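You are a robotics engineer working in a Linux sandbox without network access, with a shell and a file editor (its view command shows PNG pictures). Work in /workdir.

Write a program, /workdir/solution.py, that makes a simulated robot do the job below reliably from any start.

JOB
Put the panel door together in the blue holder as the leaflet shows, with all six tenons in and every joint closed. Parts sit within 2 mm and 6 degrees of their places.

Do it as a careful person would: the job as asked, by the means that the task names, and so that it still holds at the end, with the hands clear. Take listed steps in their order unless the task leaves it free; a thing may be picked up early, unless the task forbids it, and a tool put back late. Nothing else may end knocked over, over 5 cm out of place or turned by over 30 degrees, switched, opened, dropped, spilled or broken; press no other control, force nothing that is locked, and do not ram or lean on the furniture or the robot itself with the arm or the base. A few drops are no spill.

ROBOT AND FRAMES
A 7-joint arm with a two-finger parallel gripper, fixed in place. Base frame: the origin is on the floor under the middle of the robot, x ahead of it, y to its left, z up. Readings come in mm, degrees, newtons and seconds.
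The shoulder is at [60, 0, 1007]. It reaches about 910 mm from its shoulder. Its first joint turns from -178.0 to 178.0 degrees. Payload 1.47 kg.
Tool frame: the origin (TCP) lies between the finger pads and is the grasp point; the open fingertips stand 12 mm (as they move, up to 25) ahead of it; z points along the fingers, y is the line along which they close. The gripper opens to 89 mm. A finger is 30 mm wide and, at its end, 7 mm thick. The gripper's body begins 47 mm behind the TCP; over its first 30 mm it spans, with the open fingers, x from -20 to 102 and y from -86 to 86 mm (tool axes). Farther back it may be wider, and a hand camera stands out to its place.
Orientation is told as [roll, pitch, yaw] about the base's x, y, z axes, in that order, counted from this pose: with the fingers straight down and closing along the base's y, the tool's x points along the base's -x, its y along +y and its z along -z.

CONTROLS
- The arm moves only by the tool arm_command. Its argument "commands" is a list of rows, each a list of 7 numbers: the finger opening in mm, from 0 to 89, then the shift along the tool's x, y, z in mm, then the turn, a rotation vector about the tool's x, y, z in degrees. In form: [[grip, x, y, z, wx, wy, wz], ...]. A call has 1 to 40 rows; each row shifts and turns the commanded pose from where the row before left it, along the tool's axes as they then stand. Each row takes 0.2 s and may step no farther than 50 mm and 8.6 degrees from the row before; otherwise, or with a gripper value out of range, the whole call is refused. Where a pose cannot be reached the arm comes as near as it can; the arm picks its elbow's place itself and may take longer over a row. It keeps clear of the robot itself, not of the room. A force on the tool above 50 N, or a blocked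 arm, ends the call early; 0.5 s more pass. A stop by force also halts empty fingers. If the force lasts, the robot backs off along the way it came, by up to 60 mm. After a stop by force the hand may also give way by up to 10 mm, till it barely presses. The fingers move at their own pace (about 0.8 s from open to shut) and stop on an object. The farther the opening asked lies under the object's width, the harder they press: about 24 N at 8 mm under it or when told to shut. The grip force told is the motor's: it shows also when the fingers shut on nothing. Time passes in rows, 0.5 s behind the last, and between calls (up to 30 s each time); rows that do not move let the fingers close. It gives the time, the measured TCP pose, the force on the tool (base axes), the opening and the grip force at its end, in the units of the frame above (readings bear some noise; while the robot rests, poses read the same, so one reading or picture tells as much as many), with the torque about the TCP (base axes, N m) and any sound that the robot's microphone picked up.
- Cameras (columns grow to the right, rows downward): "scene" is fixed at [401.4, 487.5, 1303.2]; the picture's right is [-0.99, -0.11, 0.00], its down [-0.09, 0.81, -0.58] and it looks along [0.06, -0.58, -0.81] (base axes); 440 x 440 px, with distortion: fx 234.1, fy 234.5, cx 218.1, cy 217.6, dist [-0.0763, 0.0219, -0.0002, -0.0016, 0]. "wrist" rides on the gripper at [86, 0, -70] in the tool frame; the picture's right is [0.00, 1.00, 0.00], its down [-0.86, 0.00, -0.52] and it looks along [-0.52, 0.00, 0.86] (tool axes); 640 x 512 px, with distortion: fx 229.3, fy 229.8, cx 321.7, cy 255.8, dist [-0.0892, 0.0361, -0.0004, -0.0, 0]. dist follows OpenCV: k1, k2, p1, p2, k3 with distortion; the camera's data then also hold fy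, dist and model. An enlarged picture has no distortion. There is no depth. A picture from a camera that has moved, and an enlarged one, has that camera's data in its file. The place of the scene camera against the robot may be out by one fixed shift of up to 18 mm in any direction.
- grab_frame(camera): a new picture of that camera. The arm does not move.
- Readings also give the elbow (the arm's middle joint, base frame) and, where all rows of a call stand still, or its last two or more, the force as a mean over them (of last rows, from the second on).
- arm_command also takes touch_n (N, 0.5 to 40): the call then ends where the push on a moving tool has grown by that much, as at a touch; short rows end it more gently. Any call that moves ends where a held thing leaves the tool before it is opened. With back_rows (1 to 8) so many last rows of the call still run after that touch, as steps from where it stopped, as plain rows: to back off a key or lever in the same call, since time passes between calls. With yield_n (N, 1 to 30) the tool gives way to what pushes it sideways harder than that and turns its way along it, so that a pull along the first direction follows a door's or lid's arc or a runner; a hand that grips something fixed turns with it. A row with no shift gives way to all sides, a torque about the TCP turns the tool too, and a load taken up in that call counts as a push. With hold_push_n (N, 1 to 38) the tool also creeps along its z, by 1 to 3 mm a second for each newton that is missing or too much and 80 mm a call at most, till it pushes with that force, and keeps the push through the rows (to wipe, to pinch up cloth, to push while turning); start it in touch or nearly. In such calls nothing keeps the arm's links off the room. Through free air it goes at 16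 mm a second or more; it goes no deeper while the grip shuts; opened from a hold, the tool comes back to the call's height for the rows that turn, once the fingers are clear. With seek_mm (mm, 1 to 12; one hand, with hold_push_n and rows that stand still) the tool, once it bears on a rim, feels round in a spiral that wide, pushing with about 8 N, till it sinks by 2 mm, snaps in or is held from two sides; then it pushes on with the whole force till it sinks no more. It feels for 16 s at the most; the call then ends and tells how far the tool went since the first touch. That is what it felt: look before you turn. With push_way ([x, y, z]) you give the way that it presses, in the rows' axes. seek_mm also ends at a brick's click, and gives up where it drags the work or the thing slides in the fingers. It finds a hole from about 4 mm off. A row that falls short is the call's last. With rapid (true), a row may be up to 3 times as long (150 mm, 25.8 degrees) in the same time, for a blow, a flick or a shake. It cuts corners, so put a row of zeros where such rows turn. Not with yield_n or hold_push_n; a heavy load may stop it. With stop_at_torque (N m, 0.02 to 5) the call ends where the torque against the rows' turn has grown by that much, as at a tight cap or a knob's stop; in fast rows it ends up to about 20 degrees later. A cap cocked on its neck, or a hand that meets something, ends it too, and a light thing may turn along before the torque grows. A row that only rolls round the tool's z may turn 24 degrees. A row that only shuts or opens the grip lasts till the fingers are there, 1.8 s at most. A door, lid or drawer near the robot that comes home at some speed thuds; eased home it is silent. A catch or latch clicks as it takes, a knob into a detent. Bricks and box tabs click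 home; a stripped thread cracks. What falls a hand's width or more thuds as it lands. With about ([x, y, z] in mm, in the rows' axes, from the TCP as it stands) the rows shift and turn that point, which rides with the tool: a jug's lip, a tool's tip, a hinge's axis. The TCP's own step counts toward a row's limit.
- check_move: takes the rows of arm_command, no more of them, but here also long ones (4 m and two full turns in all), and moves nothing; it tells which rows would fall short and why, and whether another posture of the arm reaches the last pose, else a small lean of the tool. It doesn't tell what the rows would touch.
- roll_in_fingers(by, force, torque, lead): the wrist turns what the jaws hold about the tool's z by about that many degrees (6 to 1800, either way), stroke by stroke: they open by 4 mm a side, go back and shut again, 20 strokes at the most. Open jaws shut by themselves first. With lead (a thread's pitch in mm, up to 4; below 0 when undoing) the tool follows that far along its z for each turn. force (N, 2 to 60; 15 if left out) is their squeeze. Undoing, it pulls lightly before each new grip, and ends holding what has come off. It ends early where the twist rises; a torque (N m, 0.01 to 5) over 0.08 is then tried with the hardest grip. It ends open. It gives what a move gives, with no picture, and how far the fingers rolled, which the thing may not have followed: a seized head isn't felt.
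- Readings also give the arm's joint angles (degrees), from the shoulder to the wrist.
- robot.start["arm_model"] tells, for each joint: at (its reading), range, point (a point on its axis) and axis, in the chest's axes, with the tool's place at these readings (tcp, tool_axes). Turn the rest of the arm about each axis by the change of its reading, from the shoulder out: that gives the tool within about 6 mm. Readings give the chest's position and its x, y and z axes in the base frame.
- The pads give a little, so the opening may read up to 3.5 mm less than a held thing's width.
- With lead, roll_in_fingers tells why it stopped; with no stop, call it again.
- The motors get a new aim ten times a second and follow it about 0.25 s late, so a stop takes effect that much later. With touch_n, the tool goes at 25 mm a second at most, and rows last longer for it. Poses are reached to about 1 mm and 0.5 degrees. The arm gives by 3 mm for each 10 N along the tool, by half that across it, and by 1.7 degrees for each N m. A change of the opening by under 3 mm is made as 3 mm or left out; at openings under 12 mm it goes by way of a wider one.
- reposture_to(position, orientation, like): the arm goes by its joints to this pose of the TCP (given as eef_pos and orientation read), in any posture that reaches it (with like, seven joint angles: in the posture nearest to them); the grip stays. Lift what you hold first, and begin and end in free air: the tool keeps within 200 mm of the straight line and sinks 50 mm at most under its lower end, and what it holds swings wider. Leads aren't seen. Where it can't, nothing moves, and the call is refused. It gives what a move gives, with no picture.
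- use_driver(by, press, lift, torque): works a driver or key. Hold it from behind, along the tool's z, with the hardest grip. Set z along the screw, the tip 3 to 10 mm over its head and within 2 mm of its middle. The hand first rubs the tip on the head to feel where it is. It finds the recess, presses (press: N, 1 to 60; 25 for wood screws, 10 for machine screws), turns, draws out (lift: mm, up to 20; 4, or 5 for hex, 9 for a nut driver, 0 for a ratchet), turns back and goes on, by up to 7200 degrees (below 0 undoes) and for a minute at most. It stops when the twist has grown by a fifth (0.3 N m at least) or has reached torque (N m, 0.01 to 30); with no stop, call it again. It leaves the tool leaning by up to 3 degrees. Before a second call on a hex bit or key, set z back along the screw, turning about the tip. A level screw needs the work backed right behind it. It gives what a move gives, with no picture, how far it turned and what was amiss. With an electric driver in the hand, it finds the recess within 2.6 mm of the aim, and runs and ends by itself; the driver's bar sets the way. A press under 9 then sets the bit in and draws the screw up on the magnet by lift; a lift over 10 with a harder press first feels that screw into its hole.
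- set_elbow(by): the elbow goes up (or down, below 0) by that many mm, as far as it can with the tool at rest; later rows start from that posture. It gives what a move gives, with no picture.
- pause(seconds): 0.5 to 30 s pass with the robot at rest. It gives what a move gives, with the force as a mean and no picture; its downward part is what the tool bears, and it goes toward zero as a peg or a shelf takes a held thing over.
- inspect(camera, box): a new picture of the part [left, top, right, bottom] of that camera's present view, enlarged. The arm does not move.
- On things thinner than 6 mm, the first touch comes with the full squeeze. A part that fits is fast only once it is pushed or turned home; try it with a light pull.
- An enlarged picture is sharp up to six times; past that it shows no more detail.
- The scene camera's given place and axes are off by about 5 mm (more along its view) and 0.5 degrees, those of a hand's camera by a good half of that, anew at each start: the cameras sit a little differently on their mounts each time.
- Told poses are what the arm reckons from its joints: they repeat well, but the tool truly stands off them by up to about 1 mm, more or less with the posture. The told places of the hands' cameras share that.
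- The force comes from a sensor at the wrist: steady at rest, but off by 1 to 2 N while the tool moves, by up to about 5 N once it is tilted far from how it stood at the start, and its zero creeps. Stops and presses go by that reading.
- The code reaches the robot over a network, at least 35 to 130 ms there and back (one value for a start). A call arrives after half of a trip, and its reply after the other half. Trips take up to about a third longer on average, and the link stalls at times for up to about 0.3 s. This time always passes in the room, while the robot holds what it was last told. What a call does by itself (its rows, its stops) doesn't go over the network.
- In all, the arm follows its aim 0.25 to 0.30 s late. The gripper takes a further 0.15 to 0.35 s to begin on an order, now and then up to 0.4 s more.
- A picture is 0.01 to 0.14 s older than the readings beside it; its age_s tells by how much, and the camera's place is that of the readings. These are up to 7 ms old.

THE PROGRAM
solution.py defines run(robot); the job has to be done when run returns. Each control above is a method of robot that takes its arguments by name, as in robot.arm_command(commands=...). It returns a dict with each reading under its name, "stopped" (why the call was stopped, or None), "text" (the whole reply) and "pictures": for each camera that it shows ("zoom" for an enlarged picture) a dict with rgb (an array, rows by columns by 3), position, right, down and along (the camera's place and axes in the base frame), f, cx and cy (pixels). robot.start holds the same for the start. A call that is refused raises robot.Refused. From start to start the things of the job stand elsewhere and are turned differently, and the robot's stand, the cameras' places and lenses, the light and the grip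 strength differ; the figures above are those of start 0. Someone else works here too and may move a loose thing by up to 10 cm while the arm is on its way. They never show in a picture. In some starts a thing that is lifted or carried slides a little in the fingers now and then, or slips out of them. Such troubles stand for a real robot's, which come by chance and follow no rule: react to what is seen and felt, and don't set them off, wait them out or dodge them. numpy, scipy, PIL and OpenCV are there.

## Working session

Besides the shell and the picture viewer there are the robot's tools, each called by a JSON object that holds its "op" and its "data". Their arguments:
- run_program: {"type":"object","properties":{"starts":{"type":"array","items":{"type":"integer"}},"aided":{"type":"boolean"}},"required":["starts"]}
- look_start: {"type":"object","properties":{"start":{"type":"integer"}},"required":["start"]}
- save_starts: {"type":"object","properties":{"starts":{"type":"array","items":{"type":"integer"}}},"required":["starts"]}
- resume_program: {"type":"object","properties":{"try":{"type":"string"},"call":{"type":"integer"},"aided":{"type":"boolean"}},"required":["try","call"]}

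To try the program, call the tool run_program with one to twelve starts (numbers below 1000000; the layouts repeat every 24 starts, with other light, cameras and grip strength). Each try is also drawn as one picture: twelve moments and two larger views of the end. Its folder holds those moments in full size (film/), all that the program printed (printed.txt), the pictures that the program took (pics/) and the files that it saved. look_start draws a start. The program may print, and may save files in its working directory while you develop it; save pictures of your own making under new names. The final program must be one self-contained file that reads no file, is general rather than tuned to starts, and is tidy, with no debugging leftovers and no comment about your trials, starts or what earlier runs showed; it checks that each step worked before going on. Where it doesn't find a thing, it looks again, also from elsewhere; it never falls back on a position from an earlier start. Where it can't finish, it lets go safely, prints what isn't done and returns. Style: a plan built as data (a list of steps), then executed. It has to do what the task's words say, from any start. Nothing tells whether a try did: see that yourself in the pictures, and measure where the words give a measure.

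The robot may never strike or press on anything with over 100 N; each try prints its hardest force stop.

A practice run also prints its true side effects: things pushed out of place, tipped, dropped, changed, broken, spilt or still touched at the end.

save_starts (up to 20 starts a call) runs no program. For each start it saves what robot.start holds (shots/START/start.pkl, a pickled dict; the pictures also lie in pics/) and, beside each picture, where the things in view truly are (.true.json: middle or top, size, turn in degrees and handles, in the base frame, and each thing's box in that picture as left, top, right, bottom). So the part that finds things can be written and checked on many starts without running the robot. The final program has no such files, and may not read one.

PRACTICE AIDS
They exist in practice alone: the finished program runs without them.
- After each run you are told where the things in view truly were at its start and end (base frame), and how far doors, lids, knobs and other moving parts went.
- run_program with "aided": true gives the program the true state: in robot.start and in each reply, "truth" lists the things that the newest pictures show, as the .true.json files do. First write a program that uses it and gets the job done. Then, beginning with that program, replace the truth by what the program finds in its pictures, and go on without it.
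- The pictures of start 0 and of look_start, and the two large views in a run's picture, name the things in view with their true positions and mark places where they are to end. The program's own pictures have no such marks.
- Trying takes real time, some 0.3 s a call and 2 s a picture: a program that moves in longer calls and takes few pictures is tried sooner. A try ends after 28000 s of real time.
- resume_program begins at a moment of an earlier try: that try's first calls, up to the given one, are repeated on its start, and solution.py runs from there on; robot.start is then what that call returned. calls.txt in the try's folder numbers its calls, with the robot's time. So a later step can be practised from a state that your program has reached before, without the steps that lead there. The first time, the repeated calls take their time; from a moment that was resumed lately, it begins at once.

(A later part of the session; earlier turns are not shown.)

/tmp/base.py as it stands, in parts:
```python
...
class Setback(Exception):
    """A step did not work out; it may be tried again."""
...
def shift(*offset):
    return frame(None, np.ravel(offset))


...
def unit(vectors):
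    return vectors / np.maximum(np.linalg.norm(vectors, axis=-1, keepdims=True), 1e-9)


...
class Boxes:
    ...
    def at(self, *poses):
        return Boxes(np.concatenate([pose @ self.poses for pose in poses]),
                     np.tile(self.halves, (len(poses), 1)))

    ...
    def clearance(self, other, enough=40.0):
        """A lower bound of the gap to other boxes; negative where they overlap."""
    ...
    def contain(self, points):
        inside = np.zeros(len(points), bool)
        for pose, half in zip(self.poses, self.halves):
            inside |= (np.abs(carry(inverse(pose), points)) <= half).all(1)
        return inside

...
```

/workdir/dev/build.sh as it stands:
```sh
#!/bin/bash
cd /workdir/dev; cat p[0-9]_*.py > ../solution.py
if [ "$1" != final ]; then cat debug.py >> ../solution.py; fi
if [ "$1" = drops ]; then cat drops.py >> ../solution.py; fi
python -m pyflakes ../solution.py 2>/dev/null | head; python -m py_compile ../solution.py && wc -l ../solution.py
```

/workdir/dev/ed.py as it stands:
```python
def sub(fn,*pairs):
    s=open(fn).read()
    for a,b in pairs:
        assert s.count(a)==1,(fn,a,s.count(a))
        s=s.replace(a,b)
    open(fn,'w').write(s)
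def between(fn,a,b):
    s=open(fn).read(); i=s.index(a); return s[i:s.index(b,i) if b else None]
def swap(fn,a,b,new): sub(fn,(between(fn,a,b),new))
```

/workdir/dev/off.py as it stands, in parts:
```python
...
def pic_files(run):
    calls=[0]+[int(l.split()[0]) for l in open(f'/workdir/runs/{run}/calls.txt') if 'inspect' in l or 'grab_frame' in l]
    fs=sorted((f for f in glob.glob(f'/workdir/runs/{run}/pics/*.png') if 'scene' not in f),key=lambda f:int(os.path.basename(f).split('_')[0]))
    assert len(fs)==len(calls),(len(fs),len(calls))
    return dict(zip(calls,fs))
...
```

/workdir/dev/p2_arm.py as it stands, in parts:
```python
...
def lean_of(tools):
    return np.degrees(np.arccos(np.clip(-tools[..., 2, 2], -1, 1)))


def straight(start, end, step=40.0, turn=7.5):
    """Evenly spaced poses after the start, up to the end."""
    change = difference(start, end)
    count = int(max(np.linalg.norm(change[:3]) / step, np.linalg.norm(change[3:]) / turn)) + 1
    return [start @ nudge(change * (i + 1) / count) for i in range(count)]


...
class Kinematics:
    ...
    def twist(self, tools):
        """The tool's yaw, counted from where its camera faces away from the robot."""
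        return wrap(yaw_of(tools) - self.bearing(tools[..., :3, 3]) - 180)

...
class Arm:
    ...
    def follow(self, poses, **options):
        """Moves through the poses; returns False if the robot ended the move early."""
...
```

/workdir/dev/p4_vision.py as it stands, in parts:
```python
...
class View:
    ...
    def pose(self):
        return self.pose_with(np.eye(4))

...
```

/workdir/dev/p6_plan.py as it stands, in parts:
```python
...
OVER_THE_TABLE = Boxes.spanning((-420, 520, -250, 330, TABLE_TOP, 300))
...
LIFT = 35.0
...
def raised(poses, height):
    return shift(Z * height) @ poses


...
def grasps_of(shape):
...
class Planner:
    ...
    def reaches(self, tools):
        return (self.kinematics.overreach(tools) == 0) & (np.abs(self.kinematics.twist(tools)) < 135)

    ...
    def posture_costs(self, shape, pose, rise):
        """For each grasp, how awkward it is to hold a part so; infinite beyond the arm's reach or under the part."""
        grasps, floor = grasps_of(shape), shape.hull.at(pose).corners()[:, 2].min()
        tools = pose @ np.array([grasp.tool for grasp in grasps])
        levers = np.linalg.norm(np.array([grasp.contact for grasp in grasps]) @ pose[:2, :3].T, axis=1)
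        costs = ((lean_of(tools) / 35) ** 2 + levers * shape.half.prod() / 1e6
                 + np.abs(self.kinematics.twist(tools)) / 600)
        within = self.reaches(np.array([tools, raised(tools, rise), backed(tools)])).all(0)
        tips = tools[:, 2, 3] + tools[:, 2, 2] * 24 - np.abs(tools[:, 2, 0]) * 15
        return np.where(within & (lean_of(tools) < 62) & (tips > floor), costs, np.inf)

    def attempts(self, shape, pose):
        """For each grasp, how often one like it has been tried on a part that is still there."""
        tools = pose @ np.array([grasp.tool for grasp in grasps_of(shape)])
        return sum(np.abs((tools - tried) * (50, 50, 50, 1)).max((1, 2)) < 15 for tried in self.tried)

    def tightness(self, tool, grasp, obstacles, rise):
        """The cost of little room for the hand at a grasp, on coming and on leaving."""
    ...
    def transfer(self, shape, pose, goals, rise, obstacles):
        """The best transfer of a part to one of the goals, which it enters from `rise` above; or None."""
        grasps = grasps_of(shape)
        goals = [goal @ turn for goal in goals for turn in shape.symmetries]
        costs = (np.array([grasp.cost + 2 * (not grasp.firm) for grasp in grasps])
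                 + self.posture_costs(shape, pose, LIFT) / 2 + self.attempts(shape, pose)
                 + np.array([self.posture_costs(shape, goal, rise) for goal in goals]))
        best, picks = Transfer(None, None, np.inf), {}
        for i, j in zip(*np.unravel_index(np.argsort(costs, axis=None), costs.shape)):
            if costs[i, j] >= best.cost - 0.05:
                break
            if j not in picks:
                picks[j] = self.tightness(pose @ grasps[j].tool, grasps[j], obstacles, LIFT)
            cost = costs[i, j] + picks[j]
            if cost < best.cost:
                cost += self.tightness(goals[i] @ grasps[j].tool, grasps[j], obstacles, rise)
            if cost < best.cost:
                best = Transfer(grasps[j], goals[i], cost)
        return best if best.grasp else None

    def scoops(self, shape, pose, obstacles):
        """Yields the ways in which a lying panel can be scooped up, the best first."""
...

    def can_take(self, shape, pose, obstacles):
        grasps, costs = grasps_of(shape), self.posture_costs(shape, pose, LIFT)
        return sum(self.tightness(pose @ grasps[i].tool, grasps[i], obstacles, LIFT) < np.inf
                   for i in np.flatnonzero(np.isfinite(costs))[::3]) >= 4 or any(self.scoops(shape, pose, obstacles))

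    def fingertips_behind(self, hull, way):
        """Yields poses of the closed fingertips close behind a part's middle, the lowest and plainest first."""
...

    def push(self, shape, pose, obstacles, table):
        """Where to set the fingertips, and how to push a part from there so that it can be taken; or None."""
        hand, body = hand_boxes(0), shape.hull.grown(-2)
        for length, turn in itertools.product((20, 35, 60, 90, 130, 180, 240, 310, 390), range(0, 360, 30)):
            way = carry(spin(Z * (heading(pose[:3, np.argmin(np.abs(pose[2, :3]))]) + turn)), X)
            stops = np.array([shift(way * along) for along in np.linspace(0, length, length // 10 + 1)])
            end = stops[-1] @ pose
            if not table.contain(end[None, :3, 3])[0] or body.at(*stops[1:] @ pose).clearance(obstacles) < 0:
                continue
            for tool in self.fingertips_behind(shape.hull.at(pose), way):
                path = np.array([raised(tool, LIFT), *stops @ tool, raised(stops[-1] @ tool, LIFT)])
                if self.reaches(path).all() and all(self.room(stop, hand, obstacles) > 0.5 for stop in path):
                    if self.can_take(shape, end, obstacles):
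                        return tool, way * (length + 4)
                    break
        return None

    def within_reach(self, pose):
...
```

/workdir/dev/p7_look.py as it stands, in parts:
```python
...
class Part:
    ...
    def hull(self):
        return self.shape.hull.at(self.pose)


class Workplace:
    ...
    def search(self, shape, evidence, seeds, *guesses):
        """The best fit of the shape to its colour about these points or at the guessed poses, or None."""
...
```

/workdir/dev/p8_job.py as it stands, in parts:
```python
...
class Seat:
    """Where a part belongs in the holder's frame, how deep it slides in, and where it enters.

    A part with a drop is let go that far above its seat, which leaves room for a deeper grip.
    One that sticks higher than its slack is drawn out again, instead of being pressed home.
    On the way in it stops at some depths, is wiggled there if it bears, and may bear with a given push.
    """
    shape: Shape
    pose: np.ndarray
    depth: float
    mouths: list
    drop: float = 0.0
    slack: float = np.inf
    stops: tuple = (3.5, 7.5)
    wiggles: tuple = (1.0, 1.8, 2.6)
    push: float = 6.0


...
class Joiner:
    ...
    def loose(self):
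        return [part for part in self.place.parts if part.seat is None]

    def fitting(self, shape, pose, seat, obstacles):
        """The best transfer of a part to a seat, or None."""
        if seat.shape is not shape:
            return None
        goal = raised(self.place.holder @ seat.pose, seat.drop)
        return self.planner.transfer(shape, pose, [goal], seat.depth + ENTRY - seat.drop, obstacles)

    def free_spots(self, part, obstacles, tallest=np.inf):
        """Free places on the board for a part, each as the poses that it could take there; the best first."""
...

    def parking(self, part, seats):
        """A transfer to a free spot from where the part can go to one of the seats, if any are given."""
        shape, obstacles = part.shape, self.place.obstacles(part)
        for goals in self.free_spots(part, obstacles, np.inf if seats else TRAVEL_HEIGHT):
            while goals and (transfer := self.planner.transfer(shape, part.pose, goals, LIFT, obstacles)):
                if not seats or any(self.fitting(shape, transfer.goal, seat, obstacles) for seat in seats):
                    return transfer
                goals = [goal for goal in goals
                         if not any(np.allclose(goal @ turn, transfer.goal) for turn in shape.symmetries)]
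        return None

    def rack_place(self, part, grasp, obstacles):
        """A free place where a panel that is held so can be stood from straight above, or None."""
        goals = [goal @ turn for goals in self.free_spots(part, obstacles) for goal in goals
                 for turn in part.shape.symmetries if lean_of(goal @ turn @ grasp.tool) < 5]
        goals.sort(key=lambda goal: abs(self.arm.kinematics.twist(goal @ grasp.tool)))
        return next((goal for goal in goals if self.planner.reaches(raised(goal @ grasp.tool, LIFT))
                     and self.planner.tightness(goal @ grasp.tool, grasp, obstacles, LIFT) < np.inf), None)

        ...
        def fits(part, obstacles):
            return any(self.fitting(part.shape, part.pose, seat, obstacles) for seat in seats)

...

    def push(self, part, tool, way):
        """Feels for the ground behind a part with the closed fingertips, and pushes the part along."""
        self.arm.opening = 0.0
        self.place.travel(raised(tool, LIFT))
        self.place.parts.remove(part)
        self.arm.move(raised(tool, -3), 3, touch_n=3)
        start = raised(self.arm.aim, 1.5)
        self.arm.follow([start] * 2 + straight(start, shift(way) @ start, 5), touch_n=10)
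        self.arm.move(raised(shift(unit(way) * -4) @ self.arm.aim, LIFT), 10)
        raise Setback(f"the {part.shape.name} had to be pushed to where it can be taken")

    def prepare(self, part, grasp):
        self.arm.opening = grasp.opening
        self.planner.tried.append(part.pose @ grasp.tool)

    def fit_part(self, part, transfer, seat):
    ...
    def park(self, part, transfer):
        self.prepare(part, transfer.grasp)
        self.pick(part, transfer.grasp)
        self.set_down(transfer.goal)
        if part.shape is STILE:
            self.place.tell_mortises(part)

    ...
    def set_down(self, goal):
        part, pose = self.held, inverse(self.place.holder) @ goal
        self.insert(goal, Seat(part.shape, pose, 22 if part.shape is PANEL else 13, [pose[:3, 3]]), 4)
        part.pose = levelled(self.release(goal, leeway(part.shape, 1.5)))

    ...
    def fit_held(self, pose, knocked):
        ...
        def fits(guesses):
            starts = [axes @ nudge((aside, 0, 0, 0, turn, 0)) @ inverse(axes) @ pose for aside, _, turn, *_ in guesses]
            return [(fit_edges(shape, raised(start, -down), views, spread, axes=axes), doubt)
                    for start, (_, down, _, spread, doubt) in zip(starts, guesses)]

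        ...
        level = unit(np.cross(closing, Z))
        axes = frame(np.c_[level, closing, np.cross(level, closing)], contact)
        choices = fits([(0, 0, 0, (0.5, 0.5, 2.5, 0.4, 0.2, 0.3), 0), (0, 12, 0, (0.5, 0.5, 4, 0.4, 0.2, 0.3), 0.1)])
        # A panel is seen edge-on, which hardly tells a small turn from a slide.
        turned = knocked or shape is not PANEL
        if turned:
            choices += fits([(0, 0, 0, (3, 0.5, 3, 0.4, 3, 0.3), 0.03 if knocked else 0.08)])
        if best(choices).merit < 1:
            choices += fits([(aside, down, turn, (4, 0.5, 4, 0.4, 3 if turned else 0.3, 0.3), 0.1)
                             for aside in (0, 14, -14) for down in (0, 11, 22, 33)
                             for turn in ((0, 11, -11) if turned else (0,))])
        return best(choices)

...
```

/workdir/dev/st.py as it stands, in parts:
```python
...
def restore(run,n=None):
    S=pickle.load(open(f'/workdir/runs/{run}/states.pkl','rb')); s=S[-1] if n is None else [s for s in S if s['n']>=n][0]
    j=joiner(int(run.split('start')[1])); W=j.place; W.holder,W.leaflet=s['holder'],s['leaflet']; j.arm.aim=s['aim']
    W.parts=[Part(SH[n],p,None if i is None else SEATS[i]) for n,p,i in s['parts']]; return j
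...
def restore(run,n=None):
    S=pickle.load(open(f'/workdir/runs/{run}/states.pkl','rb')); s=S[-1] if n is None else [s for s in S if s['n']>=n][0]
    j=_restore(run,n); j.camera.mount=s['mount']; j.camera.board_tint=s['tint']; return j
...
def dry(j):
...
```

View /tmp/a.png

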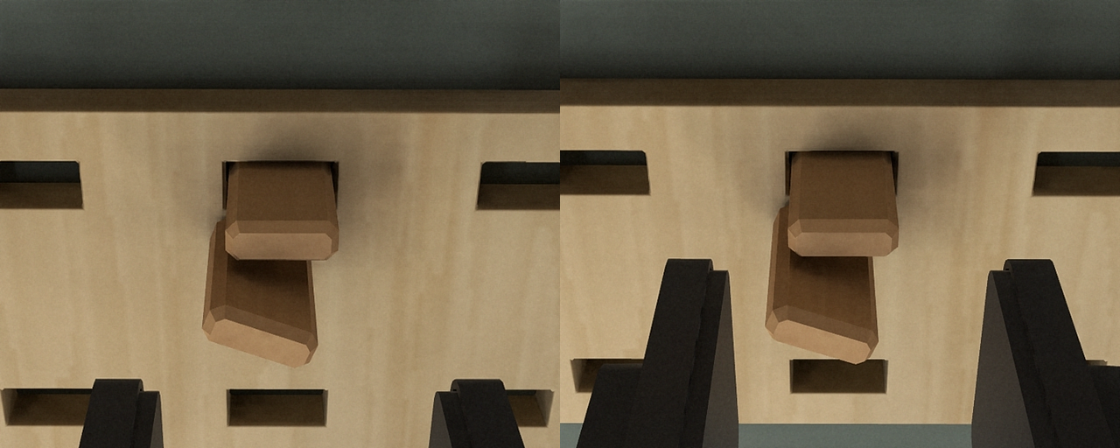

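```bash
cd /workdir/dev; awk '$1>=228 && $1<=290' ../runs/029_start109/log.txt | cut -c1-200 | grep -vE "fit (look_for|slot|refit|examine)|votes|wiggle" | head -50
```

```text
228   446   closed gap 20.0 F [-0.1 -0.1  0.4]
229   448 TRUTH middle rail [457.  14. 846.] {'yaw': 180.0, 'tilt': 0}
229   448   picked gap 20.0 F [-0.5 -0.3 -0.1] q [ -3.  -9.   5. 138.   1.  51.   2.]
230   450 TRUTH middle rail [498.  53. 899.] {'yaw': -146.0, 'tilt': 0}
230   450 DROP middle rail row 6 of 15 [497.76  51.89 897.47]
231   452 TRUTH middle rail [434.  26. 793.] {'yaw': 180.0, 'tilt': 66}
234   456 SETBACK the middle rail slipped out of the fingers
254   500 STOCK [556.19 130.74 757.46] True ['panel@[ 432.9 -170.1  817.5] yaw-90 tilt2.3', 'stile@[386.3 130.5 767.5] yaw90 tilt180.0', 'end rail@[435.4 557.9 801.1] yaw-141 tilt0.0', 'panel@[ 533.  
254   500 FIT middle rail@[434.7  27.5 791.6] yaw180 tilt114.0 -> [  0.    0.  102.5] w20 lean 8/60 cost 3.6 [ -7.86   0.   -26.27]
256   508   fit measure_mouth assembly [256] [ 0.6  -1.19  0.6   0.01  0.04 -0.52] sup 0.48/0.32 n 186
265   526   closed gap 20.0 F [-0.3 -0.2  0.4]
266   529 TRUTH middle rail [434.  27. 868.] {'yaw': 180.0, 'tilt': 66}
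266   529   picked gap 20.0 F [-0.5  0.1 -0.4] q [ -2. -19.   2. 150.  10.  46. -18.]
267   534 TRUTH middle rail [556. 131. 918.] {'yaw': -90.0, 'tilt': 1}
268   534   fit measure_grip middle rail [268] [ 1.68 -0.02  1.17  0.21 -0.06  0.36] sup 0.84/0.99 n 270
268   534   fit measure_grip middle rail [268] [ 0.42 -0.23 -3.6   0.3  -0.07  0.08] sup 0.72/0.45 n 249
268   534   fit measure_grip middle rail [268] [ 1.86 -0.01  1.33  0.2   0.25  0.37] sup 0.83/0.99 n 270
269   536 TRUTH middle rail [557. 133. 881.] {'yaw': -90.0, 'tilt': 1}
269   536   settled [ 0.05 -0.12  0.53] [-0.32 -0.05  0.06]
270   538   lower: above 19.25 off [ 1.61 -0.29] dF [-1.1 -0.2  9.4] dT [ 0.1  -0.25 -0.12]
273   550   enters False
274   551 TRUTH middle rail [557. 132. 897.] {'yaw': -90.0, 'tilt': 1}
275   551   fit measure_grip middle rail [275] [-0.41  0.07  0.21 -0.28 -0.   -0.05] sup 0.79/0.98 n 270
275   551   fit measure_grip middle rail [275] [ 0.33 -0.1  -1.36 -0.1  -0.01  0.02] sup 0.74/0.56 n 251
275   551   fit measure_grip middle rail [275] [-0.6   0.04 -0.04 -0.26 -0.53 -0.05] sup 0.81/0.98 n 270
276   553   settled [ 0.94 -0.11  0.35] [ 0.1  -0.05 -0.31]
277   555   stop: stopped in row 5: touch [ 0.9 -0.5  0.7] gap 20.0
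277   555   lower: above 19.53 off [1.03 0.32] dF [-0.3 -0.1  1.6] dT [ 0.03 -0.04 -0.03]
277   555   enters False
279   556   fit measure_grip middle rail [279] [ 0.31  0.26 -0.19 -0.11 -0.02  0.06] sup 0.78/0.96 n 270
279   556   fit measure_grip middle rail [279] [ 0.73  0.14 -7.6  -0.03 -0.03  0.07] sup 0.76/0.58 n 249
279   556   fit measure_grip middle rail [279] [ 0.29  0.26 -0.26 -0.12 -0.16  0.06] sup 0.79/0.96 n 270
283   562   settled [0.08 0.87 0.05] [-0.04 -0.17  0.11]
284   564   lower: above 19.01 off [ 0.77 -1.06] dF [-1.2 -0.2  9.1] dT [ 0.08 -0.25 -0.1 ]
287   575   enters False
289   576   fit measure_grip middle rail [289] [-0.06 -0.11  0.1  -0.02 -0.02 -0.  ] sup 0.85/0.96 n 270
289   576   fit measure_grip middle rail [289] [ 0.55 -0.25 -6.82  0.05 -0.02 -0.07] sup 0.78/0.54 n 249
289   576   fit measure_grip middle rail [289] [-0.18 -0.11 -0.1  -0.02 -0.42 -0.  ] sup 0.84/0.97 n 270
290   579   settled [-0.12  0.23  0.05] [ 0.1  -0.19 -0.01]
```

```bash
cd /workdir/dev; awk '$1>=64 && $1<=125' ../runs/029_start108/log.txt | cut -c1-200 | grep -vE "fit (look_for|slot)|votes" | tail -42
```

```text
083   180   fit measure_grip tenon [83] [-5.71  1.19  3.52  0.01  0.64  0.15] sup 0.70/0.44 n 337
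083   180   fit measure_grip tenon [83] [-3.39  1.21  3.43 -0.05 -2.45  0.16] sup 0.67/0.42 n 334
083   180   fit measure_grip tenon [83] [-8.42  1.14 -2.72  0.17 -4.09  0.17] sup 0.60/0.31 n 341
083   180   fit measure_grip tenon [83] [-8.34  0.96  2.73 -0.25  3.17  0.42] sup 0.83/0.72 n 357
083   180   fit measure_grip tenon [83] [-9.24  0.91  3.4  -0.28 -2.89  0.34] sup 0.76/0.65 n 357
083   180   fit measure_grip tenon [83] [-6.99  1.02 -1.4   0.2  -7.36  0.14] sup 0.70/0.55 n 356
083   180   fit measure_grip tenon [83] [-8.62  1.05  9.66 -0.13 -0.75  0.34] sup 0.63/0.47 n 360
083   180   fit measure_grip tenon [83] [-10.03   0.98   9.48  -0.09  -6.85   0.37] sup 0.73/0.72 n 354
083   180   fit measure_grip tenon [83] [ 7.88  1.03 -1.59  0.19 -2.64  0.19] sup 0.66/0.44 n 379
083   180   fit measure_grip tenon [83] [-6.03  0.89  8.27  0.5  -5.51 -0.08] sup 0.50/0.47 n 362
083   180   fit measure_grip tenon [83] [-7.14  1.33  9.28 -0.9   3.83  0.52] sup 0.70/0.63 n 355
083   180   fit measure_grip tenon [83] [-1.13  1.01 -6.25 -0.24 -5.5   0.31] sup 0.48/0.61 n 375
083   180   fit measure_grip tenon [83] [  8.02   0.4  -14.78   0.05   0.83   0.05] sup 0.50/0.53 n 341
083   180   fit measure_grip tenon [83] [-2.05  0.98 -4.45 -0.8   6.23  0.27] sup 0.63/0.57 n 379
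083   180   fit measure_grip tenon [83] [10.04  0.99  0.6  -0.18 -2.96  0.27] sup 0.62/0.43 n 349
083   180   fit measure_grip tenon [83] [-5.45  0.56  1.09 -0.13 -0.23  0.04] sup 0.52/0.41 n 346
083   180   fit measure_grip tenon [83] [ 0.61  1.08  4.92 -0.59  5.49  0.14] sup 0.63/0.57 n 364
083   180   fit measure_grip tenon [83] [-1.79  1.03  2.55 -0.71 -1.74  0.13] sup 0.50/0.57 n 364
083   180   fit measure_grip tenon [83] [-2.83  0.6   7.84 -0.2   6.44 -0.06] sup 0.56/0.45 n 338
083   180   fit measure_grip tenon [83] [  6.8    0.35 -10.22   0.24   7.81   0.09] sup 0.49/0.42 n 297
083   180   fit measure_grip tenon [83] [-0.01  1.14  7.03 -0.84  3.56 -0.04] sup 0.48/0.38 n 336
083   180   fit measure_grip tenon [83] [-7.48 -0.53 -5.26 -0.15  0.36  0.01] sup 0.40/0.00 n 62
083   180   fit measure_grip tenon [83] [-6.14  0.34 -1.89  0.04 -0.27 -0.01] sup 0.33/0.05 n 109
083   180   fit measure_grip tenon [83] [-4.31  0.32 -1.4   0.06  6.11 -0.02] sup 0.44/0.09 n 129
084   180   fit measure_grip tenon [84] [-0.1   0.    0.07 -0.08  0.02  0.22] sup 0.82/0.75 n 360
084   180   fit measure_grip tenon [84] [-0.13  0.17 -4.64 -0.85  0.08  0.18] sup 0.55/0.56 n 377
084   180   fit measure_grip tenon [84] [-4.88 -0.07  5.85 -0.29 -2.51  0.53] sup 0.78/0.72 n 356
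085   188 TRUTH loose tenon [605.  34. 826.] {'yaw': -91.0, 'tilt': 3}
086   190   settled [-0.24 -0.   -0.23] [-0.15  0.2  -0.08]
087   191 TRUTH loose tenon [605.  35. 819.] {'yaw': -91.0, 'tilt': 3}
087   191   lower: above 14.84 off [0.47 0.13] dF [-0.3 -0.2 -0.1] dT [-0.04  0.03  0.  ]
088   193   lower: above 12.92 off [ 0.57 -0.31] dF [-1.1  0.2  3.4] dT [ 0.06  0.02 -0.01]
089   196   wiggle 1.0 above 12.94 dF [-0.5 -0.1  3.2] dT [-0.   -0.02 -0.01]
090   200   wiggle 1.8 above 12.96 dF [ 0.  -0.3  2.9] dT [-0.06 -0.01  0.  ]
091   204 TRUTH loose tenon [606.  33. 817.] {'yaw': -91.0, 'tilt': 3}
091   204   wiggle 2.6 above 13.08 dF [ 0.2 -1.4  3. ] dT [ 0.02 -0.07 -0.  ]
091   204   enters True
092   206   stop: stopped in row 5: touch [0.1 0.1 0.9] gap 7.9
092   206   lower: above 12.98 off [ 1.75 -1.41] dF [-0.4  0.1  0.4] dT [ 0.03 -0.01 -0.01]
093   207 TRUTH loose tenon [605.  25. 808.] {'yaw': -90.0, 'tilt': 64}
095   209   fit release tenon [95] [-0.63 -0.08 -0.57 -0.32  0.   -0.62] sup 0.53/0.11 n 229
095   209 SETBACK the tenon did not stay in place
```

```bash
cd /workdir/dev; export PYTHONPATH=.:$PYTHONPATH; awk '$1>=64 && $1<=83' ../runs/029_start108/log.txt | cut -c1-200 | head -24; python - <<'E'
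from st import *
P=pic_files('029_start108')
ims=[cv2.resize(cv2.imread(P[n]),(560,448)) for n in (83,84)]
Q=pic_files('029_start109')
ims2=[cv2.resize(cv2.imread(Q[n]),(560,448)) for n in (256,268)]
cv2.imwrite('/tmp/a.png',np.concatenate([np.concatenate(ims,1),np.concatenate(ims2,1)],0))
E
```

```text
064   142   lower: above 15.76 off [0.28 0.06] dF [-0.2 -1.   3.1] dT [-0.02  0.34 -0.01]
065   145   wiggle 1.0 above 14.36 dF [-0.6 -0.5  0.1] dT [ 0.11  0.07 -0.12]
066   147 TRUTH door stile [605.  30. 788.] {'yaw': -90.0, 'tilt': 2}
066   147   lower: above 9.66 off [-0.35  0.16] dF [-0.7 -0.3 -0.1] dT [-0.01  0.08 -0.08]
066   147   enters True
067   149 TRUTH door stile [605.  30. 779.] {'yaw': -90.0, 'tilt': 0}
067   149   stop: stopped in row 7: touch [-0.9  0.5  0.8] gap 19.9
067   149   lower: above 0.86 off [-0.33  0.26] dF [-1.2  0.2  1.9] dT [ 0.   -0.09  0.04]
070   152   fit release stile [70] [ 0.37 -0.02  0.74  0.01 -0.   -0.1 ] sup 1.00/1.00 n 383
070   152   released [0.02 0.37 0.74]
070   152 FIT tenon@[420.6 364.2 766. ] yaw-90 tilt0.0 -> [ 0.   0.  39.5] w8 lean 0/0 cost 0.6 [ 0.  0. 12.]
072   161   fit measure_mouth assembly [72] [ 0.85 -0.63  0.32 -0.   -0.21 -0.24] sup 0.88/1.00 n 468
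077   169   fit refit tenon [74, 77] [-0.47 -0.36  1.6  -0.01  0.68  0.09] sup 0.89/0.89 n 535
077   169   fit refit tenon [74, 77] [ 0.88  0.03  0.2  -0.    0.   -0.07] sup 0.86/0.87 n 526
077   169   fit examine tenon [74] [-0.15  0.12  0.02  0.01 -0.18  0.08] sup 0.94/0.88 n 262
077   169   fit examine tenon [77] [ 0.06 -0.09  0.3   0.06 -0.    0.09] sup 0.95/0.91 n 265
080   174   closed gap 7.9 F [0.3 0.1 0.2]
081   176 TRUTH loose tenon [421. 365. 802.] {'yaw': -90.0, 'tilt': 1}
081   176   picked gap 7.9 F [0.2 0.1 0.3] q [ 24.  20.  23. 116. -12.  45. -36.]
082   180 TRUTH loose tenon [606.  29. 854.] {'yaw': -90.0, 'tilt': 0}
083   180   fit measure_grip tenon [83] [-0.37  0.8  -2.56 -0.41  0.14  0.21] sup 0.71/0.67 n 361
083   180   fit measure_grip tenon [83] [-0.26  0.82  9.35 -0.35  0.17  0.22] sup 0.70/0.66 n 359
083   180   fit measure_grip tenon [83] [-0.21  0.79 -2.71 -0.37  0.41  0.2 ] sup 0.72/0.66 n 361
083   180   fit measure_grip tenon [83] [-0.19  0.81 -2.73 -0.39  0.42  0.22] sup 0.73/0.66 n 361
```

View /tmp/a.png

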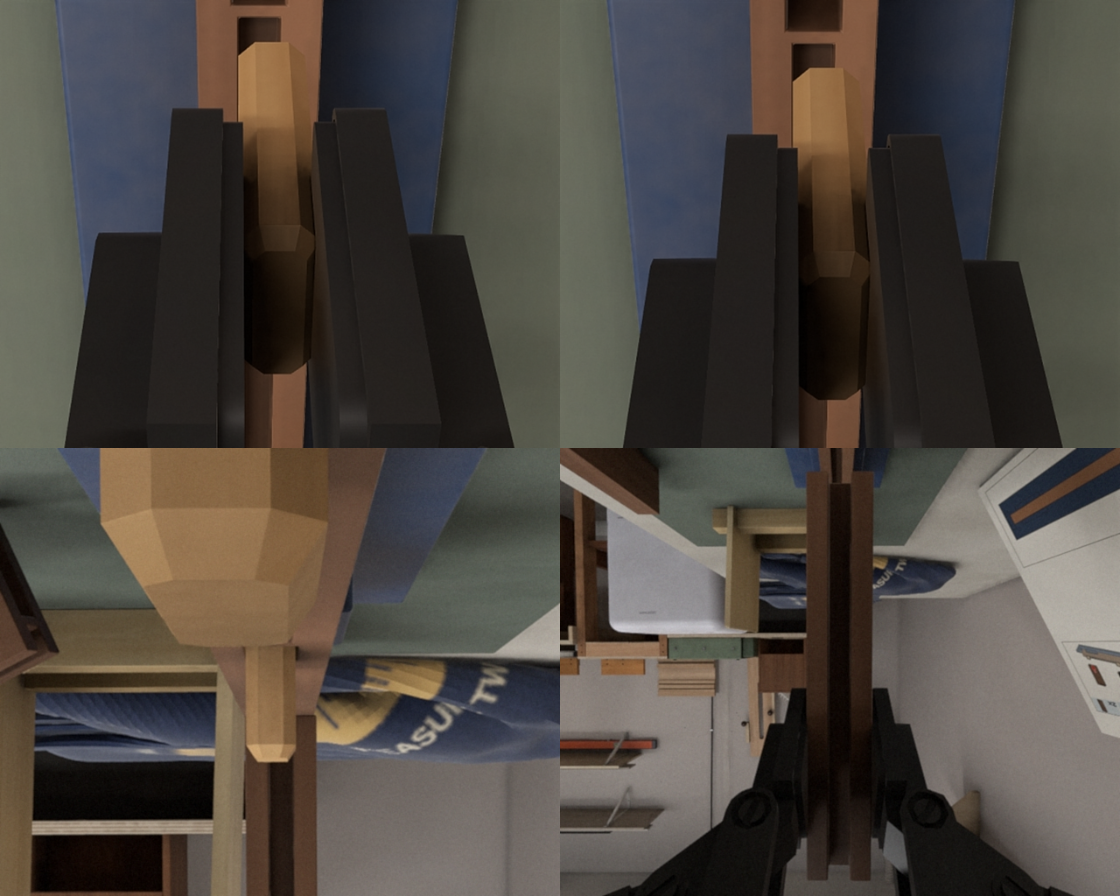

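```bash
cd /workdir/dev; cat > /tmp/s.py <<'E'
import re,glob,numpy as np
out=[];stuck=[]
for f in sorted(glob.glob('/workdir/runs/0[12]*_start*/log.txt')):
    r=f.split('/')[3]
    if int(r[:3])<17: continue
    L=open(f).read().split('\n'); cur=None
    for i,l in enumerate(L):
        if ' FIT ' in l or ' PARK ' in l or ' SCOOP ' in l: cur=l; first=True; call=None
        if 'fit measure_grip' in l and first:
            call=l[:3]; first=False; G=[]
            for m in L[i:]:
                if not(m[:3]==call and 'fit measure_grip' in m): break
                g=re.search(r'\] \[(.*)\] sup ([\d.]+)/([\d.]+)',m); G.append((np.array(g[1].split(),float),float(g[2])+.3*float(g[3])))
            name=re.search(r'grip (\w+)',l)[1]
            # offsets are relative to each start; rebuild
            if name=='panel': starts=[(0,0,0),(0,12,0)]+[(a,d,0) for a in (0,14,-14) for d in (0,11,22,33)]; doubts=[0,.1]+[.1]*40
            else: starts=[(0,0,0),(0,12,0),(0,0,0)]+[(a,d,t) for a in (0,14,-14) for d in (0,11,22,33) for t in (0,11,-11)]; doubts=[0,.1,.08]+[.1]*40
            if 'SCOOP' in cur or len(G)>len(starts): continue
            k=int(np.argmax([g[1]-d for g,d in zip(G,doubts)])); a,d,t=starts[k]; ch=G[k][0].copy()
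            ent=next((m for m in L[i:] if ' enters ' in m or 'SETBACK' in m),'')
            if len(G)>3 or abs(ch[0])>2 or abs(ch[2])>3 or k==1 or abs(ch[4])>2:
                out.append('%s %s %s %s n%d k%d start%s ch %s m %.2f/%.2f %s'%(r,call,name,re.search(r'lean \S+',cur)[0],len(G),k,starts[k],ch[[0,1,2,4]].round(1),G[k][1],G[0][1],ent.split()[-1]))
        if ' released ' in l or 'did not stay' in l:
            m=[x for x in L[max(0,i-8):i] if 'lower: above' in x]
            if m and 'FIT' in cur:
                ab=float(re.search(r'above ([-\d.]+)',m[-1])[1]); nm=re.search(r'FIT (\w+)',cur)[1]
                if ab>(7.5 if nm=='tenon' else 3) and nm!='panel': stuck.append((r,l[:3],nm,ab,l[10:60]))
print('\n'.join(out)); print(*stuck,sep='\n')
E
python /tmp/s.py | sed 's/_start/\//; s/  */ /g' | awk '{print}' | head -120
```

```text
Traceback (most recent call last):
  File "/tmp/s.py", line 13, in <module>
    g=re.search(r'\] \[(.*)\] sup ([\d.]+)/([\d.]+)',m); G.append((np.array(g[1].split(),float),float(g[2])+.3*float(g[3])))
                                                                            ~^^^
TypeError: 'NoneType' object is not subscriptable
```

```bash
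cd /workdir/dev; sed -i "s/g=re.search(r'\\\\\] \\\\\[(.\*)\\\\\] sup (\[\\\\d.\]+)\/(\[\\\\d.\]+)',m); G/g=re.search(r'\\\\] \\\\[(.*)\\\\] sup ([\\\\d.]+)\/([\\\\d.]+)',m) or [0,'0 0 0 0 0 0',0,0]; G/" /tmp/s.py; grep -n "re.search(r'.\] " /tmp/s.py | cut -c1-150; python /tmp/s.py | sed 's/_start/\//; s/  */ /g' > /tmp/o.txt; wc -l /tmp/o.txt; grep -v panel /tmp/o.txt | head -90
```

```text
13:                g=re.search(r'\] \[(.*)\] sup ([\d.]+)/([\d.]+)',m) or [0,'0 0 0 0 0 0',0,0]; G.append((np.array(g[1].split(),float),float(g[2])+.3
48 /tmp/o.txt
019/72 223 middle lean 30/30 n3 k2 start(0, 0, 0) ch [ 0.5 0.4 -4.7 1.8] m 1.07/0.94 True
019/74 187 middle lean 0/0 n3 k0 start(0, 0, 0) ch [-0.1 0.2 -5.3 0.1] m 1.00/1.00 True
019/78 145 middle lean 30/30 n3 k0 start(0, 0, 0) ch [-0.2 0.1 -5.3 -0. ] m 1.16/1.16 True
019/80 211 middle lean 30/30 n15 k12 start(0, 33, 0) ch [ 6.8 0.6 -13.2 -3.8] m 0.88/0.55 True
020/78 111 tenon lean 0/0 n3 k0 start(0, 0, 0) ch [ 0.8 0.4 -3.6 0. ] m 1.18/1.18 True
020/78 153 middle lean 30/30 n3 k1 start(0, 12, 0) ch [-1.8 0.3 -1.4 -0.8] m 1.12/0.45 True
020/80 151 end lean 30/30 n3 k2 start(0, 0, 0) ch [ 0.8 0.1 -0.8 2.2] m 1.21/0.98 True
020/80 197 end lean 15/15 n3 k0 start(0, 0, 0) ch [ 0.4 0.3 -3.7 -0.4] m 1.15/1.15 True
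021/88 058 stile lean 0/0 n3 k0 start(0, 0, 0) ch [-0.3 -0.1 -4.2 0. ] m 1.22/1.22 True
021/88 164 middle lean 15/15 n39 k0 start(0, 0, 0) ch [-0.7 -0.2 0.8 -0.1] m 0.99/0.99 True
022/87 199 middle lean 15/15 n3 k0 start(0, 0, 0) ch [ 0.7 0.2 -3.1 0.4] m 1.14/1.14 True
022/92 196 end lean 15/15 n3 k0 start(0, 0, 0) ch [ 1.4 0.2 -4.2 0.3] m 1.10/1.10 True
022/96 206 end lean 0/0 n3 k1 start(0, 12, 0) ch [-0.6 -0.7 -4.5 0.1] m 1.09/0.43 True
027/96 129 stile lean 60/30 n3 k0 start(0, 0, 0) ch [-0.1 -0.2 -8.5 -0. ] m 1.18/1.18 True
027/96 274 end lean 15/15 n3 k0 start(0, 0, 0) ch [ -0.9 -0. -14.7 0.1] m 1.15/1.15 True
027/96 334 middle lean 50/45 n3 k2 start(0, 0, 0) ch [ 3.5 -0.9 0.8 0.3] m 1.21/1.10 True
027/96 614 tenon lean 49/15 n3 k2 start(0, 0, 0) ch [ 0.5 -1. -0. -4.2] m 1.23/0.93 True
027/98 321 middle lean 0/0 n39 k0 start(0, 0, 0) ch [0.3 0.2 0.2 0. ] m 0.94/0.94 True
028/103 226 end lean 0/0 n39 k0 start(0, 0, 0) ch [ 0.2 -0.5 0.6 0.1] m 0.98/0.98 True
028/104 391 tenon lean 5/15 n3 k2 start(0, 0, 0) ch [ 2.2 0. -1.7 -1.3] m 1.21/1.05 True
028/105 264 middle lean 45/45 n3 k0 start(0, 0, 0) ch [-2.5 -0. 1.2 0. ] m 1.15/1.15 True
028/105 284 end lean 0/0 n3 k0 start(0, 0, 0) ch [ 1. -0.3 -4.6 -0.4] m 1.08/1.08 True
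028/98 187 middle lean 0/0 n39 k0 start(0, 0, 0) ch [ 0.1 0.1 0.2 -0.2] m 0.93/0.93 True
029/107 122 tenon lean 0/0 n3 k2 start(0, 0, 0) ch [ 2.9 1.2 -1.4 0.8] m 1.06/0.98 True
029/107 412 tenon lean 0/0 n39 k0 start(0, 0, 0) ch [-0. 0.6 0.5 0.1] m 0.92/0.92 True
029/108 083 tenon lean 0/0 n39 k18 start(14, 11, 0) ch [-8.3 1. 2.7 3.2] m 1.05/0.91 True
029/108 230 tenon lean 0/0 n3 k0 start(0, 0, 0) ch [-0.7 0.2 -5.7 0.1] m 1.00/1.00 True
029/108 460 tenon lean 0/0 n39 k0 start(0, 0, 0) ch [-0.3 0.8 0.8 0.1] m 0.95/0.95 True
029/108 500 tenon lean 0/0 n39 k0 start(0, 0, 0) ch [-0.3 0.9 0.6 0.1] m 0.99/0.99 True
029/111 228 stile lean 60/30 n39 k29 start(-14, 0, -11) ch [-1. -0.4 -3. 9.4] m 1.17/0.77 True
029/111 406 end lean 0/0 n3 k0 start(0, 0, 0) ch [ 1.1 -0.1 -5.1 -0.5] m 1.23/1.23 True
029/114 535 tenon lean 0/0 n39 k0 start(0, 0, 0) ch [0. 0.2 0.5 0.1] m 0.99/0.99 True
029/116 059 stile lean 0/0 n3 k0 start(0, 0, 0) ch [-0.3 0.9 -5.6 0. ] m 1.22/1.22 True
029/116 197 middle lean 45/45 n3 k2 start(0, 0, 0) ch [ 3.9 1.2 0. -0.3] m 1.11/1.03 True
029/116 217 end lean 0/0 n3 k2 start(0, 0, 0) ch [-0.2 1.1 -3.7 -1.1] m 1.20/1.11 True
029/116 275 end lean 30/30 n3 k2 start(0, 0, 0) ch [ 0.3 1.1 -4.3 -2.4] m 1.12/0.87 True
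('029/108', '095', 'tenon', 12.98, 'SETBACK the tenon did not stay in place')
```

```bash
cd /workdir/dev; grep panel /tmp/o.txt; grep -n "fit measure_mouth" ../runs/02[0-9]_start*/log.txt | awk '{for(i=1;i<=NF;i++) if($i=="sup"){split($(i+1),a,"/"); if(a[1]<=0.55||a[2]<=0.3) print}}' | cut -c1-170
```

```text
019/74 214 panel lean 2/0 n2 k1 start(0, 12, 0) ch [-0.6 1. -8.1 -0. ] m 1.21/0.48 True
020/78 247 panel lean 2/0 n2 k0 start(0, 0, 0) ch [-0.1 0.2 -6. -0.1] m 1.20/1.20 True
020/80 224 panel lean 30/30 n14 k0 start(0, 0, 0) ch [-0.8 0.3 0.7 0.1] m 0.99/0.99 True
021/88 315 panel lean 0/0 n14 k3 start(0, 11, 0) ch [ 2.5 -0.4 0.6 -0.1] m 1.19/0.65 True
021/90 377 panel lean 0/0 n2 k0 start(0, 0, 0) ch [-0.4 -0. -4.3 0.4] m 1.20/1.20 True
022/92 295 panel lean 5/0 n2 k1 start(0, 12, 0) ch [-1.5 -0.3 -5.6 -0. ] m 1.19/0.56 True
022/96 447 panel lean 30/30 n2 k0 start(0, 0, 0) ch [ 0. -0.2 -4.2 0. ] m 1.24/1.24 True
027/100 339 panel lean 2/0 n2 k1 start(0, 12, 0) ch [ 0.8 -0.4 -0.3 -0.1] m 1.17/0.65 True
027/96 575 panel lean 30/30 n2 k0 start(0, 0, 0) ch [ 0.2 -0.3 -5.3 0. ] m 1.25/1.25 False
029/107 593 panel lean 5/0 n14 k0 start(0, 0, 0) ch [-0. 0.3 -1.4 -0. ] m 0.94/0.94 True
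029/108 434 panel lean 2/0 n2 k1 start(0, 12, 0) ch [-0.3 0.5 8. 0. ] m 1.11/0.92 True
../runs/022_start89/log.txt:467:442   973   fit measure_mouth assembly [442] [ 1.54  0.36  0.07 -0.06  0.19 -0.18] sup 0.42/0.13 n 259
../runs/022_start89/log.txt:468:445   977   fit measure_mouth assembly [445] [-2.16 -0.37  0.15  0.2   0.02 -0.52] sup 0.58/0.10 n 188
../runs/029_start109/log.txt:237:256   508   fit measure_mouth assembly [256] [ 0.6  -1.19  0.6   0.01  0.04 -0.52] sup 0.48/0.32 n 186
```

```bash
cd /workdir/dev; export PYTHONPATH=.:$PYTHONPATH; python - <<'E'
from ed import *
sub('p6_plan.py',
('''    def attempts(self, shape, pose):
        """For each grasp, how often one like it has been tried on a part that is still there."""
        tools = pose @ np.array([grasp.tool for grasp in grasps_of(shape)])
        return sum(np.abs((tools - tried) * (50, 50, 50, 1)).max((1, 2)) < 15 for tried in self.tried)
''','''    def attempts(self, pose):
        """The tool's poses in which a part has been gone for before, though it is still there."""
        return [tool for place, tool in self.tried if np.linalg.norm(place - pose[:3, 3]) < 5]
'''),
('''        costs = (np.array([grasp.cost + 2 * (not grasp.firm) for grasp in grasps])
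                 + self.posture_costs(shape, pose, LIFT) / 2 + self.attempts(shape, pose)
''','''        tools = pose @ np.array([grasp.tool for grasp in grasps])
        failures = sum(np.abs((tools - tool) * (50, 50, 50, 1)).max((1, 2)) < 15 for tool in self.attempts(pose))
        costs = (np.array([grasp.cost + 2 * (not grasp.firm) for grasp in grasps])
                 + self.posture_costs(shape, pose, LIFT) / 2 + failures
'''),
('picks[j] = self.tightness(pose @ grasps[j].tool, grasps[j]','picks[j] = self.tightness(tools[j], grasps[j]'),
('''    def can_take(self, shape, pose, obstacles):
        grasps, costs = grasps_of(shape), self.posture_costs(shape, pose, LIFT)
        return sum(self.tightness(pose @ grasps[i].tool, grasps[i], obstacles, LIFT) < np.inf
                   for i in np.flatnonzero(np.isfinite(costs))[::3]) >= 4 or any(self.scoops(shape, pose, obstacles))
''','''    def can_take(self, shape, pose, obstacles):
        """Whether several grasps have room on a part."""
        grasps, costs = grasps_of(shape), self.posture_costs(shape, pose, LIFT)
        return sum(self.tightness(pose @ grasps[i].tool, grasps[i], obstacles, LIFT) < np.inf
                   for i in np.flatnonzero(np.isfinite(costs))[::3]) >= 3
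'''),
('''    def push(self, shape, pose, obstacles, table):
        """Where to set the fingertips, and how to push a part from there so that it can be taken; or None."""
''','''    def pushes(self, shape, pose, obstacles, table):
        """Yields where the fingertips can be set and how they can push a part from there, the shortest way first."""
'''),
('''            end = stops[-1] @ pose
            if not table.contain(end[None, :3, 3])[0] or body.at(*stops[1:] @ pose).clearance(obstacles) < 0:
''','''            if not table.contain([pose[:3, 3] + way * length])[0] or body.at(*stops[1:] @ pose).clearance(obstacles) < 0:
'''),
('''                    if self.can_take(shape, end, obstacles):
                        return tool, way * (length + 4)
                    break
        return None
''','''                    yield tool, way * length
                    break
'''))
sub('p8_job.py',
('    slack: float = np.inf\n','    slack: float = 9.5\n'),
('13, [pose[:3, 3]]), 4)','13, [pose[:3, 3]], slack=np.inf), 4)'),
('3 if turned else 0.3, 0.3), 0.1)','3 if turned else 0.3, 0.3), 0.2)'),
('self.planner.tried.append(part.pose @ grasp.tool)','self.planner.tried.append((part.pose[:3, 3], part.pose @ grasp.tool))'),
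('''    def parking(self, part, seats):
        """A transfer to a free spot from where the part can go to one of the seats, if any are given."""
        shape, obstacles = part.shape, self.place.obstacles(part)
''','''    def fits(self, part, seats, obstacles):
        return any(self.fitting(part.shape, part.pose, seat, obstacles) for seat in seats)

    def parking(self, part, seats, obstacles):
        """A transfer to a free spot from where the part can go to one of the seats, if any are given."""
        shape = part.shape
'''),
('any(self.fitting(shape, transfer.goal, seat, obstacles) for seat in seats):','self.fits(Part(shape, transfer.goal), seats, obstacles):'),
('self.arm.follow([start] * 2 + straight(start, shift(way) @ start, 5), touch_n=10)','self.arm.follow([start] * 2 + straight(start, shift(way + unit(way) * 4) @ start, 5), touch_n=10)'),
)
swap('p8_job.py','    def rack_place(','    def push(self, part','''    def scooping(self, part, obstacles):
        """A way to scoop up a lying panel and a free place to stand it in from straight above, or None."""
        for scoop in self.planner.scoops(part.shape, part.pose, obstacles):
            grasp = scoop.grasp
            goals = [goal @ turn for goals in self.free_spots(part, obstacles) for goal in goals
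                     for turn in part.shape.symmetries if lean_of(goal @ turn @ grasp.tool) < 5]
            for goal in sorted(goals, key=lambda goal: abs(self.arm.kinematics.twist(goal @ grasp.tool))):
                if (self.planner.reaches(raised(goal @ grasp.tool, LIFT))
                        and self.planner.tightness(goal @ grasp.tool, grasp, obstacles, LIFT) < np.inf):
                    return scoop, goal
        return None

    def rescue(self, part, seats, obstacles):
        """What to do with a part that no plain grasp brings on, as a function to call; or None."""
        if scooping := self.scooping(part, obstacles):
            return partial(self.scoop_up, part, *scooping)
        for tool, way in self.planner.pushes(part.shape, part.pose, obstacles, OVER_THE_TABLE.at(self.place.holder)):
            pushed = Part(part.shape, shift(way) @ part.pose)
            if self.scooping(pushed, obstacles) or (self.planner.can_take(part.shape, pushed.pose, obstacles) and (
                    self.fits(pushed, seats, obstacles) or self.parking(pushed, seats, obstacles))):
                return partial(self.push, part, tool, way)
        return None

    def advance(self, seats):
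        """Fits one part into one of the seats, or moves a part so that this becomes possible."""
        def urgency(pair):
            return len(self.planner.attempts(parts[pair[0]].pose)), -costs[pair]

        parts = [part for part in self.loose() if any(seat.shape is part.shape for seat in seats)]
        if not parts:
            raise Setback(f"no {seats[0].shape.name} is in sight")
        transfers = [[self.fitting(part.shape, part.pose, seat, self.place.obstacles(part)) for seat in seats]
                     for part in parts]
        costs = np.array([[transfer.cost if transfer else np.inf for transfer in row] for row in transfers])
        # Awkward parts and awkward seats go first, while there is most room; spare parts that stand upright may wait.
        spare = len(parts) > len(seats)
        fallen = [spare and abs(part.pose[2, 2]) < 0.9 for part in parts]
        for_parts = [(i, row.argmin()) for i, row in enumerate(costs)]
        for_seats = [(column.argmin(), j) for j, column in enumerate(costs.T) if np.isfinite(column).any()]
        urgent = [(i, j) for i, j in for_parts if fallen[i] or not spare] + for_seats
        for i, j in dict.fromkeys(sorted(urgent, key=urgency) + for_parts):
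            part, obstacles = parts[i], self.place.obstacles(parts[i])
            if transfers[i][j]:
                return self.fit_part(part, transfers[i][j], seats[j])
            if transfer := self.parking(part, seats, obstacles):
                return self.park(part, transfer)
            if fallen[i] and (rescue := self.rescue(part, seats, obstacles)):
                return rescue()
        self.make_way(parts, seats)

    def make_way(self, parts, seats):
        """Gets one of the parts out of an awkward place, or moves a neighbour that hems it in."""
        def parks_neighbour(helps):
            for part, other in itertools.product(parts, self.loose()):
                if (other is not part and part.hull.clearance(other.hull, 150) < 150
                        and helps(part, seats, self.place.obstacles(part, other))
                        and (transfer := self.parking(other, (), self.place.obstacles(other)))):
                    self.park(other, transfer)
                    return True
            return False

        if parks_neighbour(self.fits):
            return
        for part in parts:
            if rescue := self.rescue(part, seats, self.place.obstacles(part)):
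                return rescue()
        if not parks_neighbour(self.rescue):
            raise Setback(f"no {parts[0].shape.name} can be taken as it lies")

''')
E
./build.sh; awk 'length>120{print FILENAME": "FNR": "length}' p*.py; cat > /tmp/x.py <<'E'
from st import *
for run,n in (('027_start98',645),('027_start98',80),('027_start99',307),('021_start91',318),('029_start107',177),('029_start107',209),('029_start107',265),('029_start107',297),('029_start107',399),('029_start107',806),('029_start110',325),('029_start111',80)):
    j=restore(run,n); print(run,n,end=''); t0=time.time(); dry(j); print('   %.0f s'%(time.time()-t0),flush=True)
E
timeout 550 python /tmp/x.py
```

```text
2175 ../solution.py
p6_plan.py: 212: 121
pushes.py: 10: 133
027_start98 645   no stile can be taken as it lies 11s
   11 s
027_start98 80  PUSH stile 0.0 [-9.77 17.45  0.  ]
   4 s
027_start99 307  PUSH middle rail 45.0 [-58.94  11.23   0.  ]
   6 s
021_start91 318  PUSH panel 0.0 [  0.11 240.     0.  ]
   4 s
029_start107 177  PUSH tenon 0.0 [34.96 -1.59  0.  ]
   279 s
```

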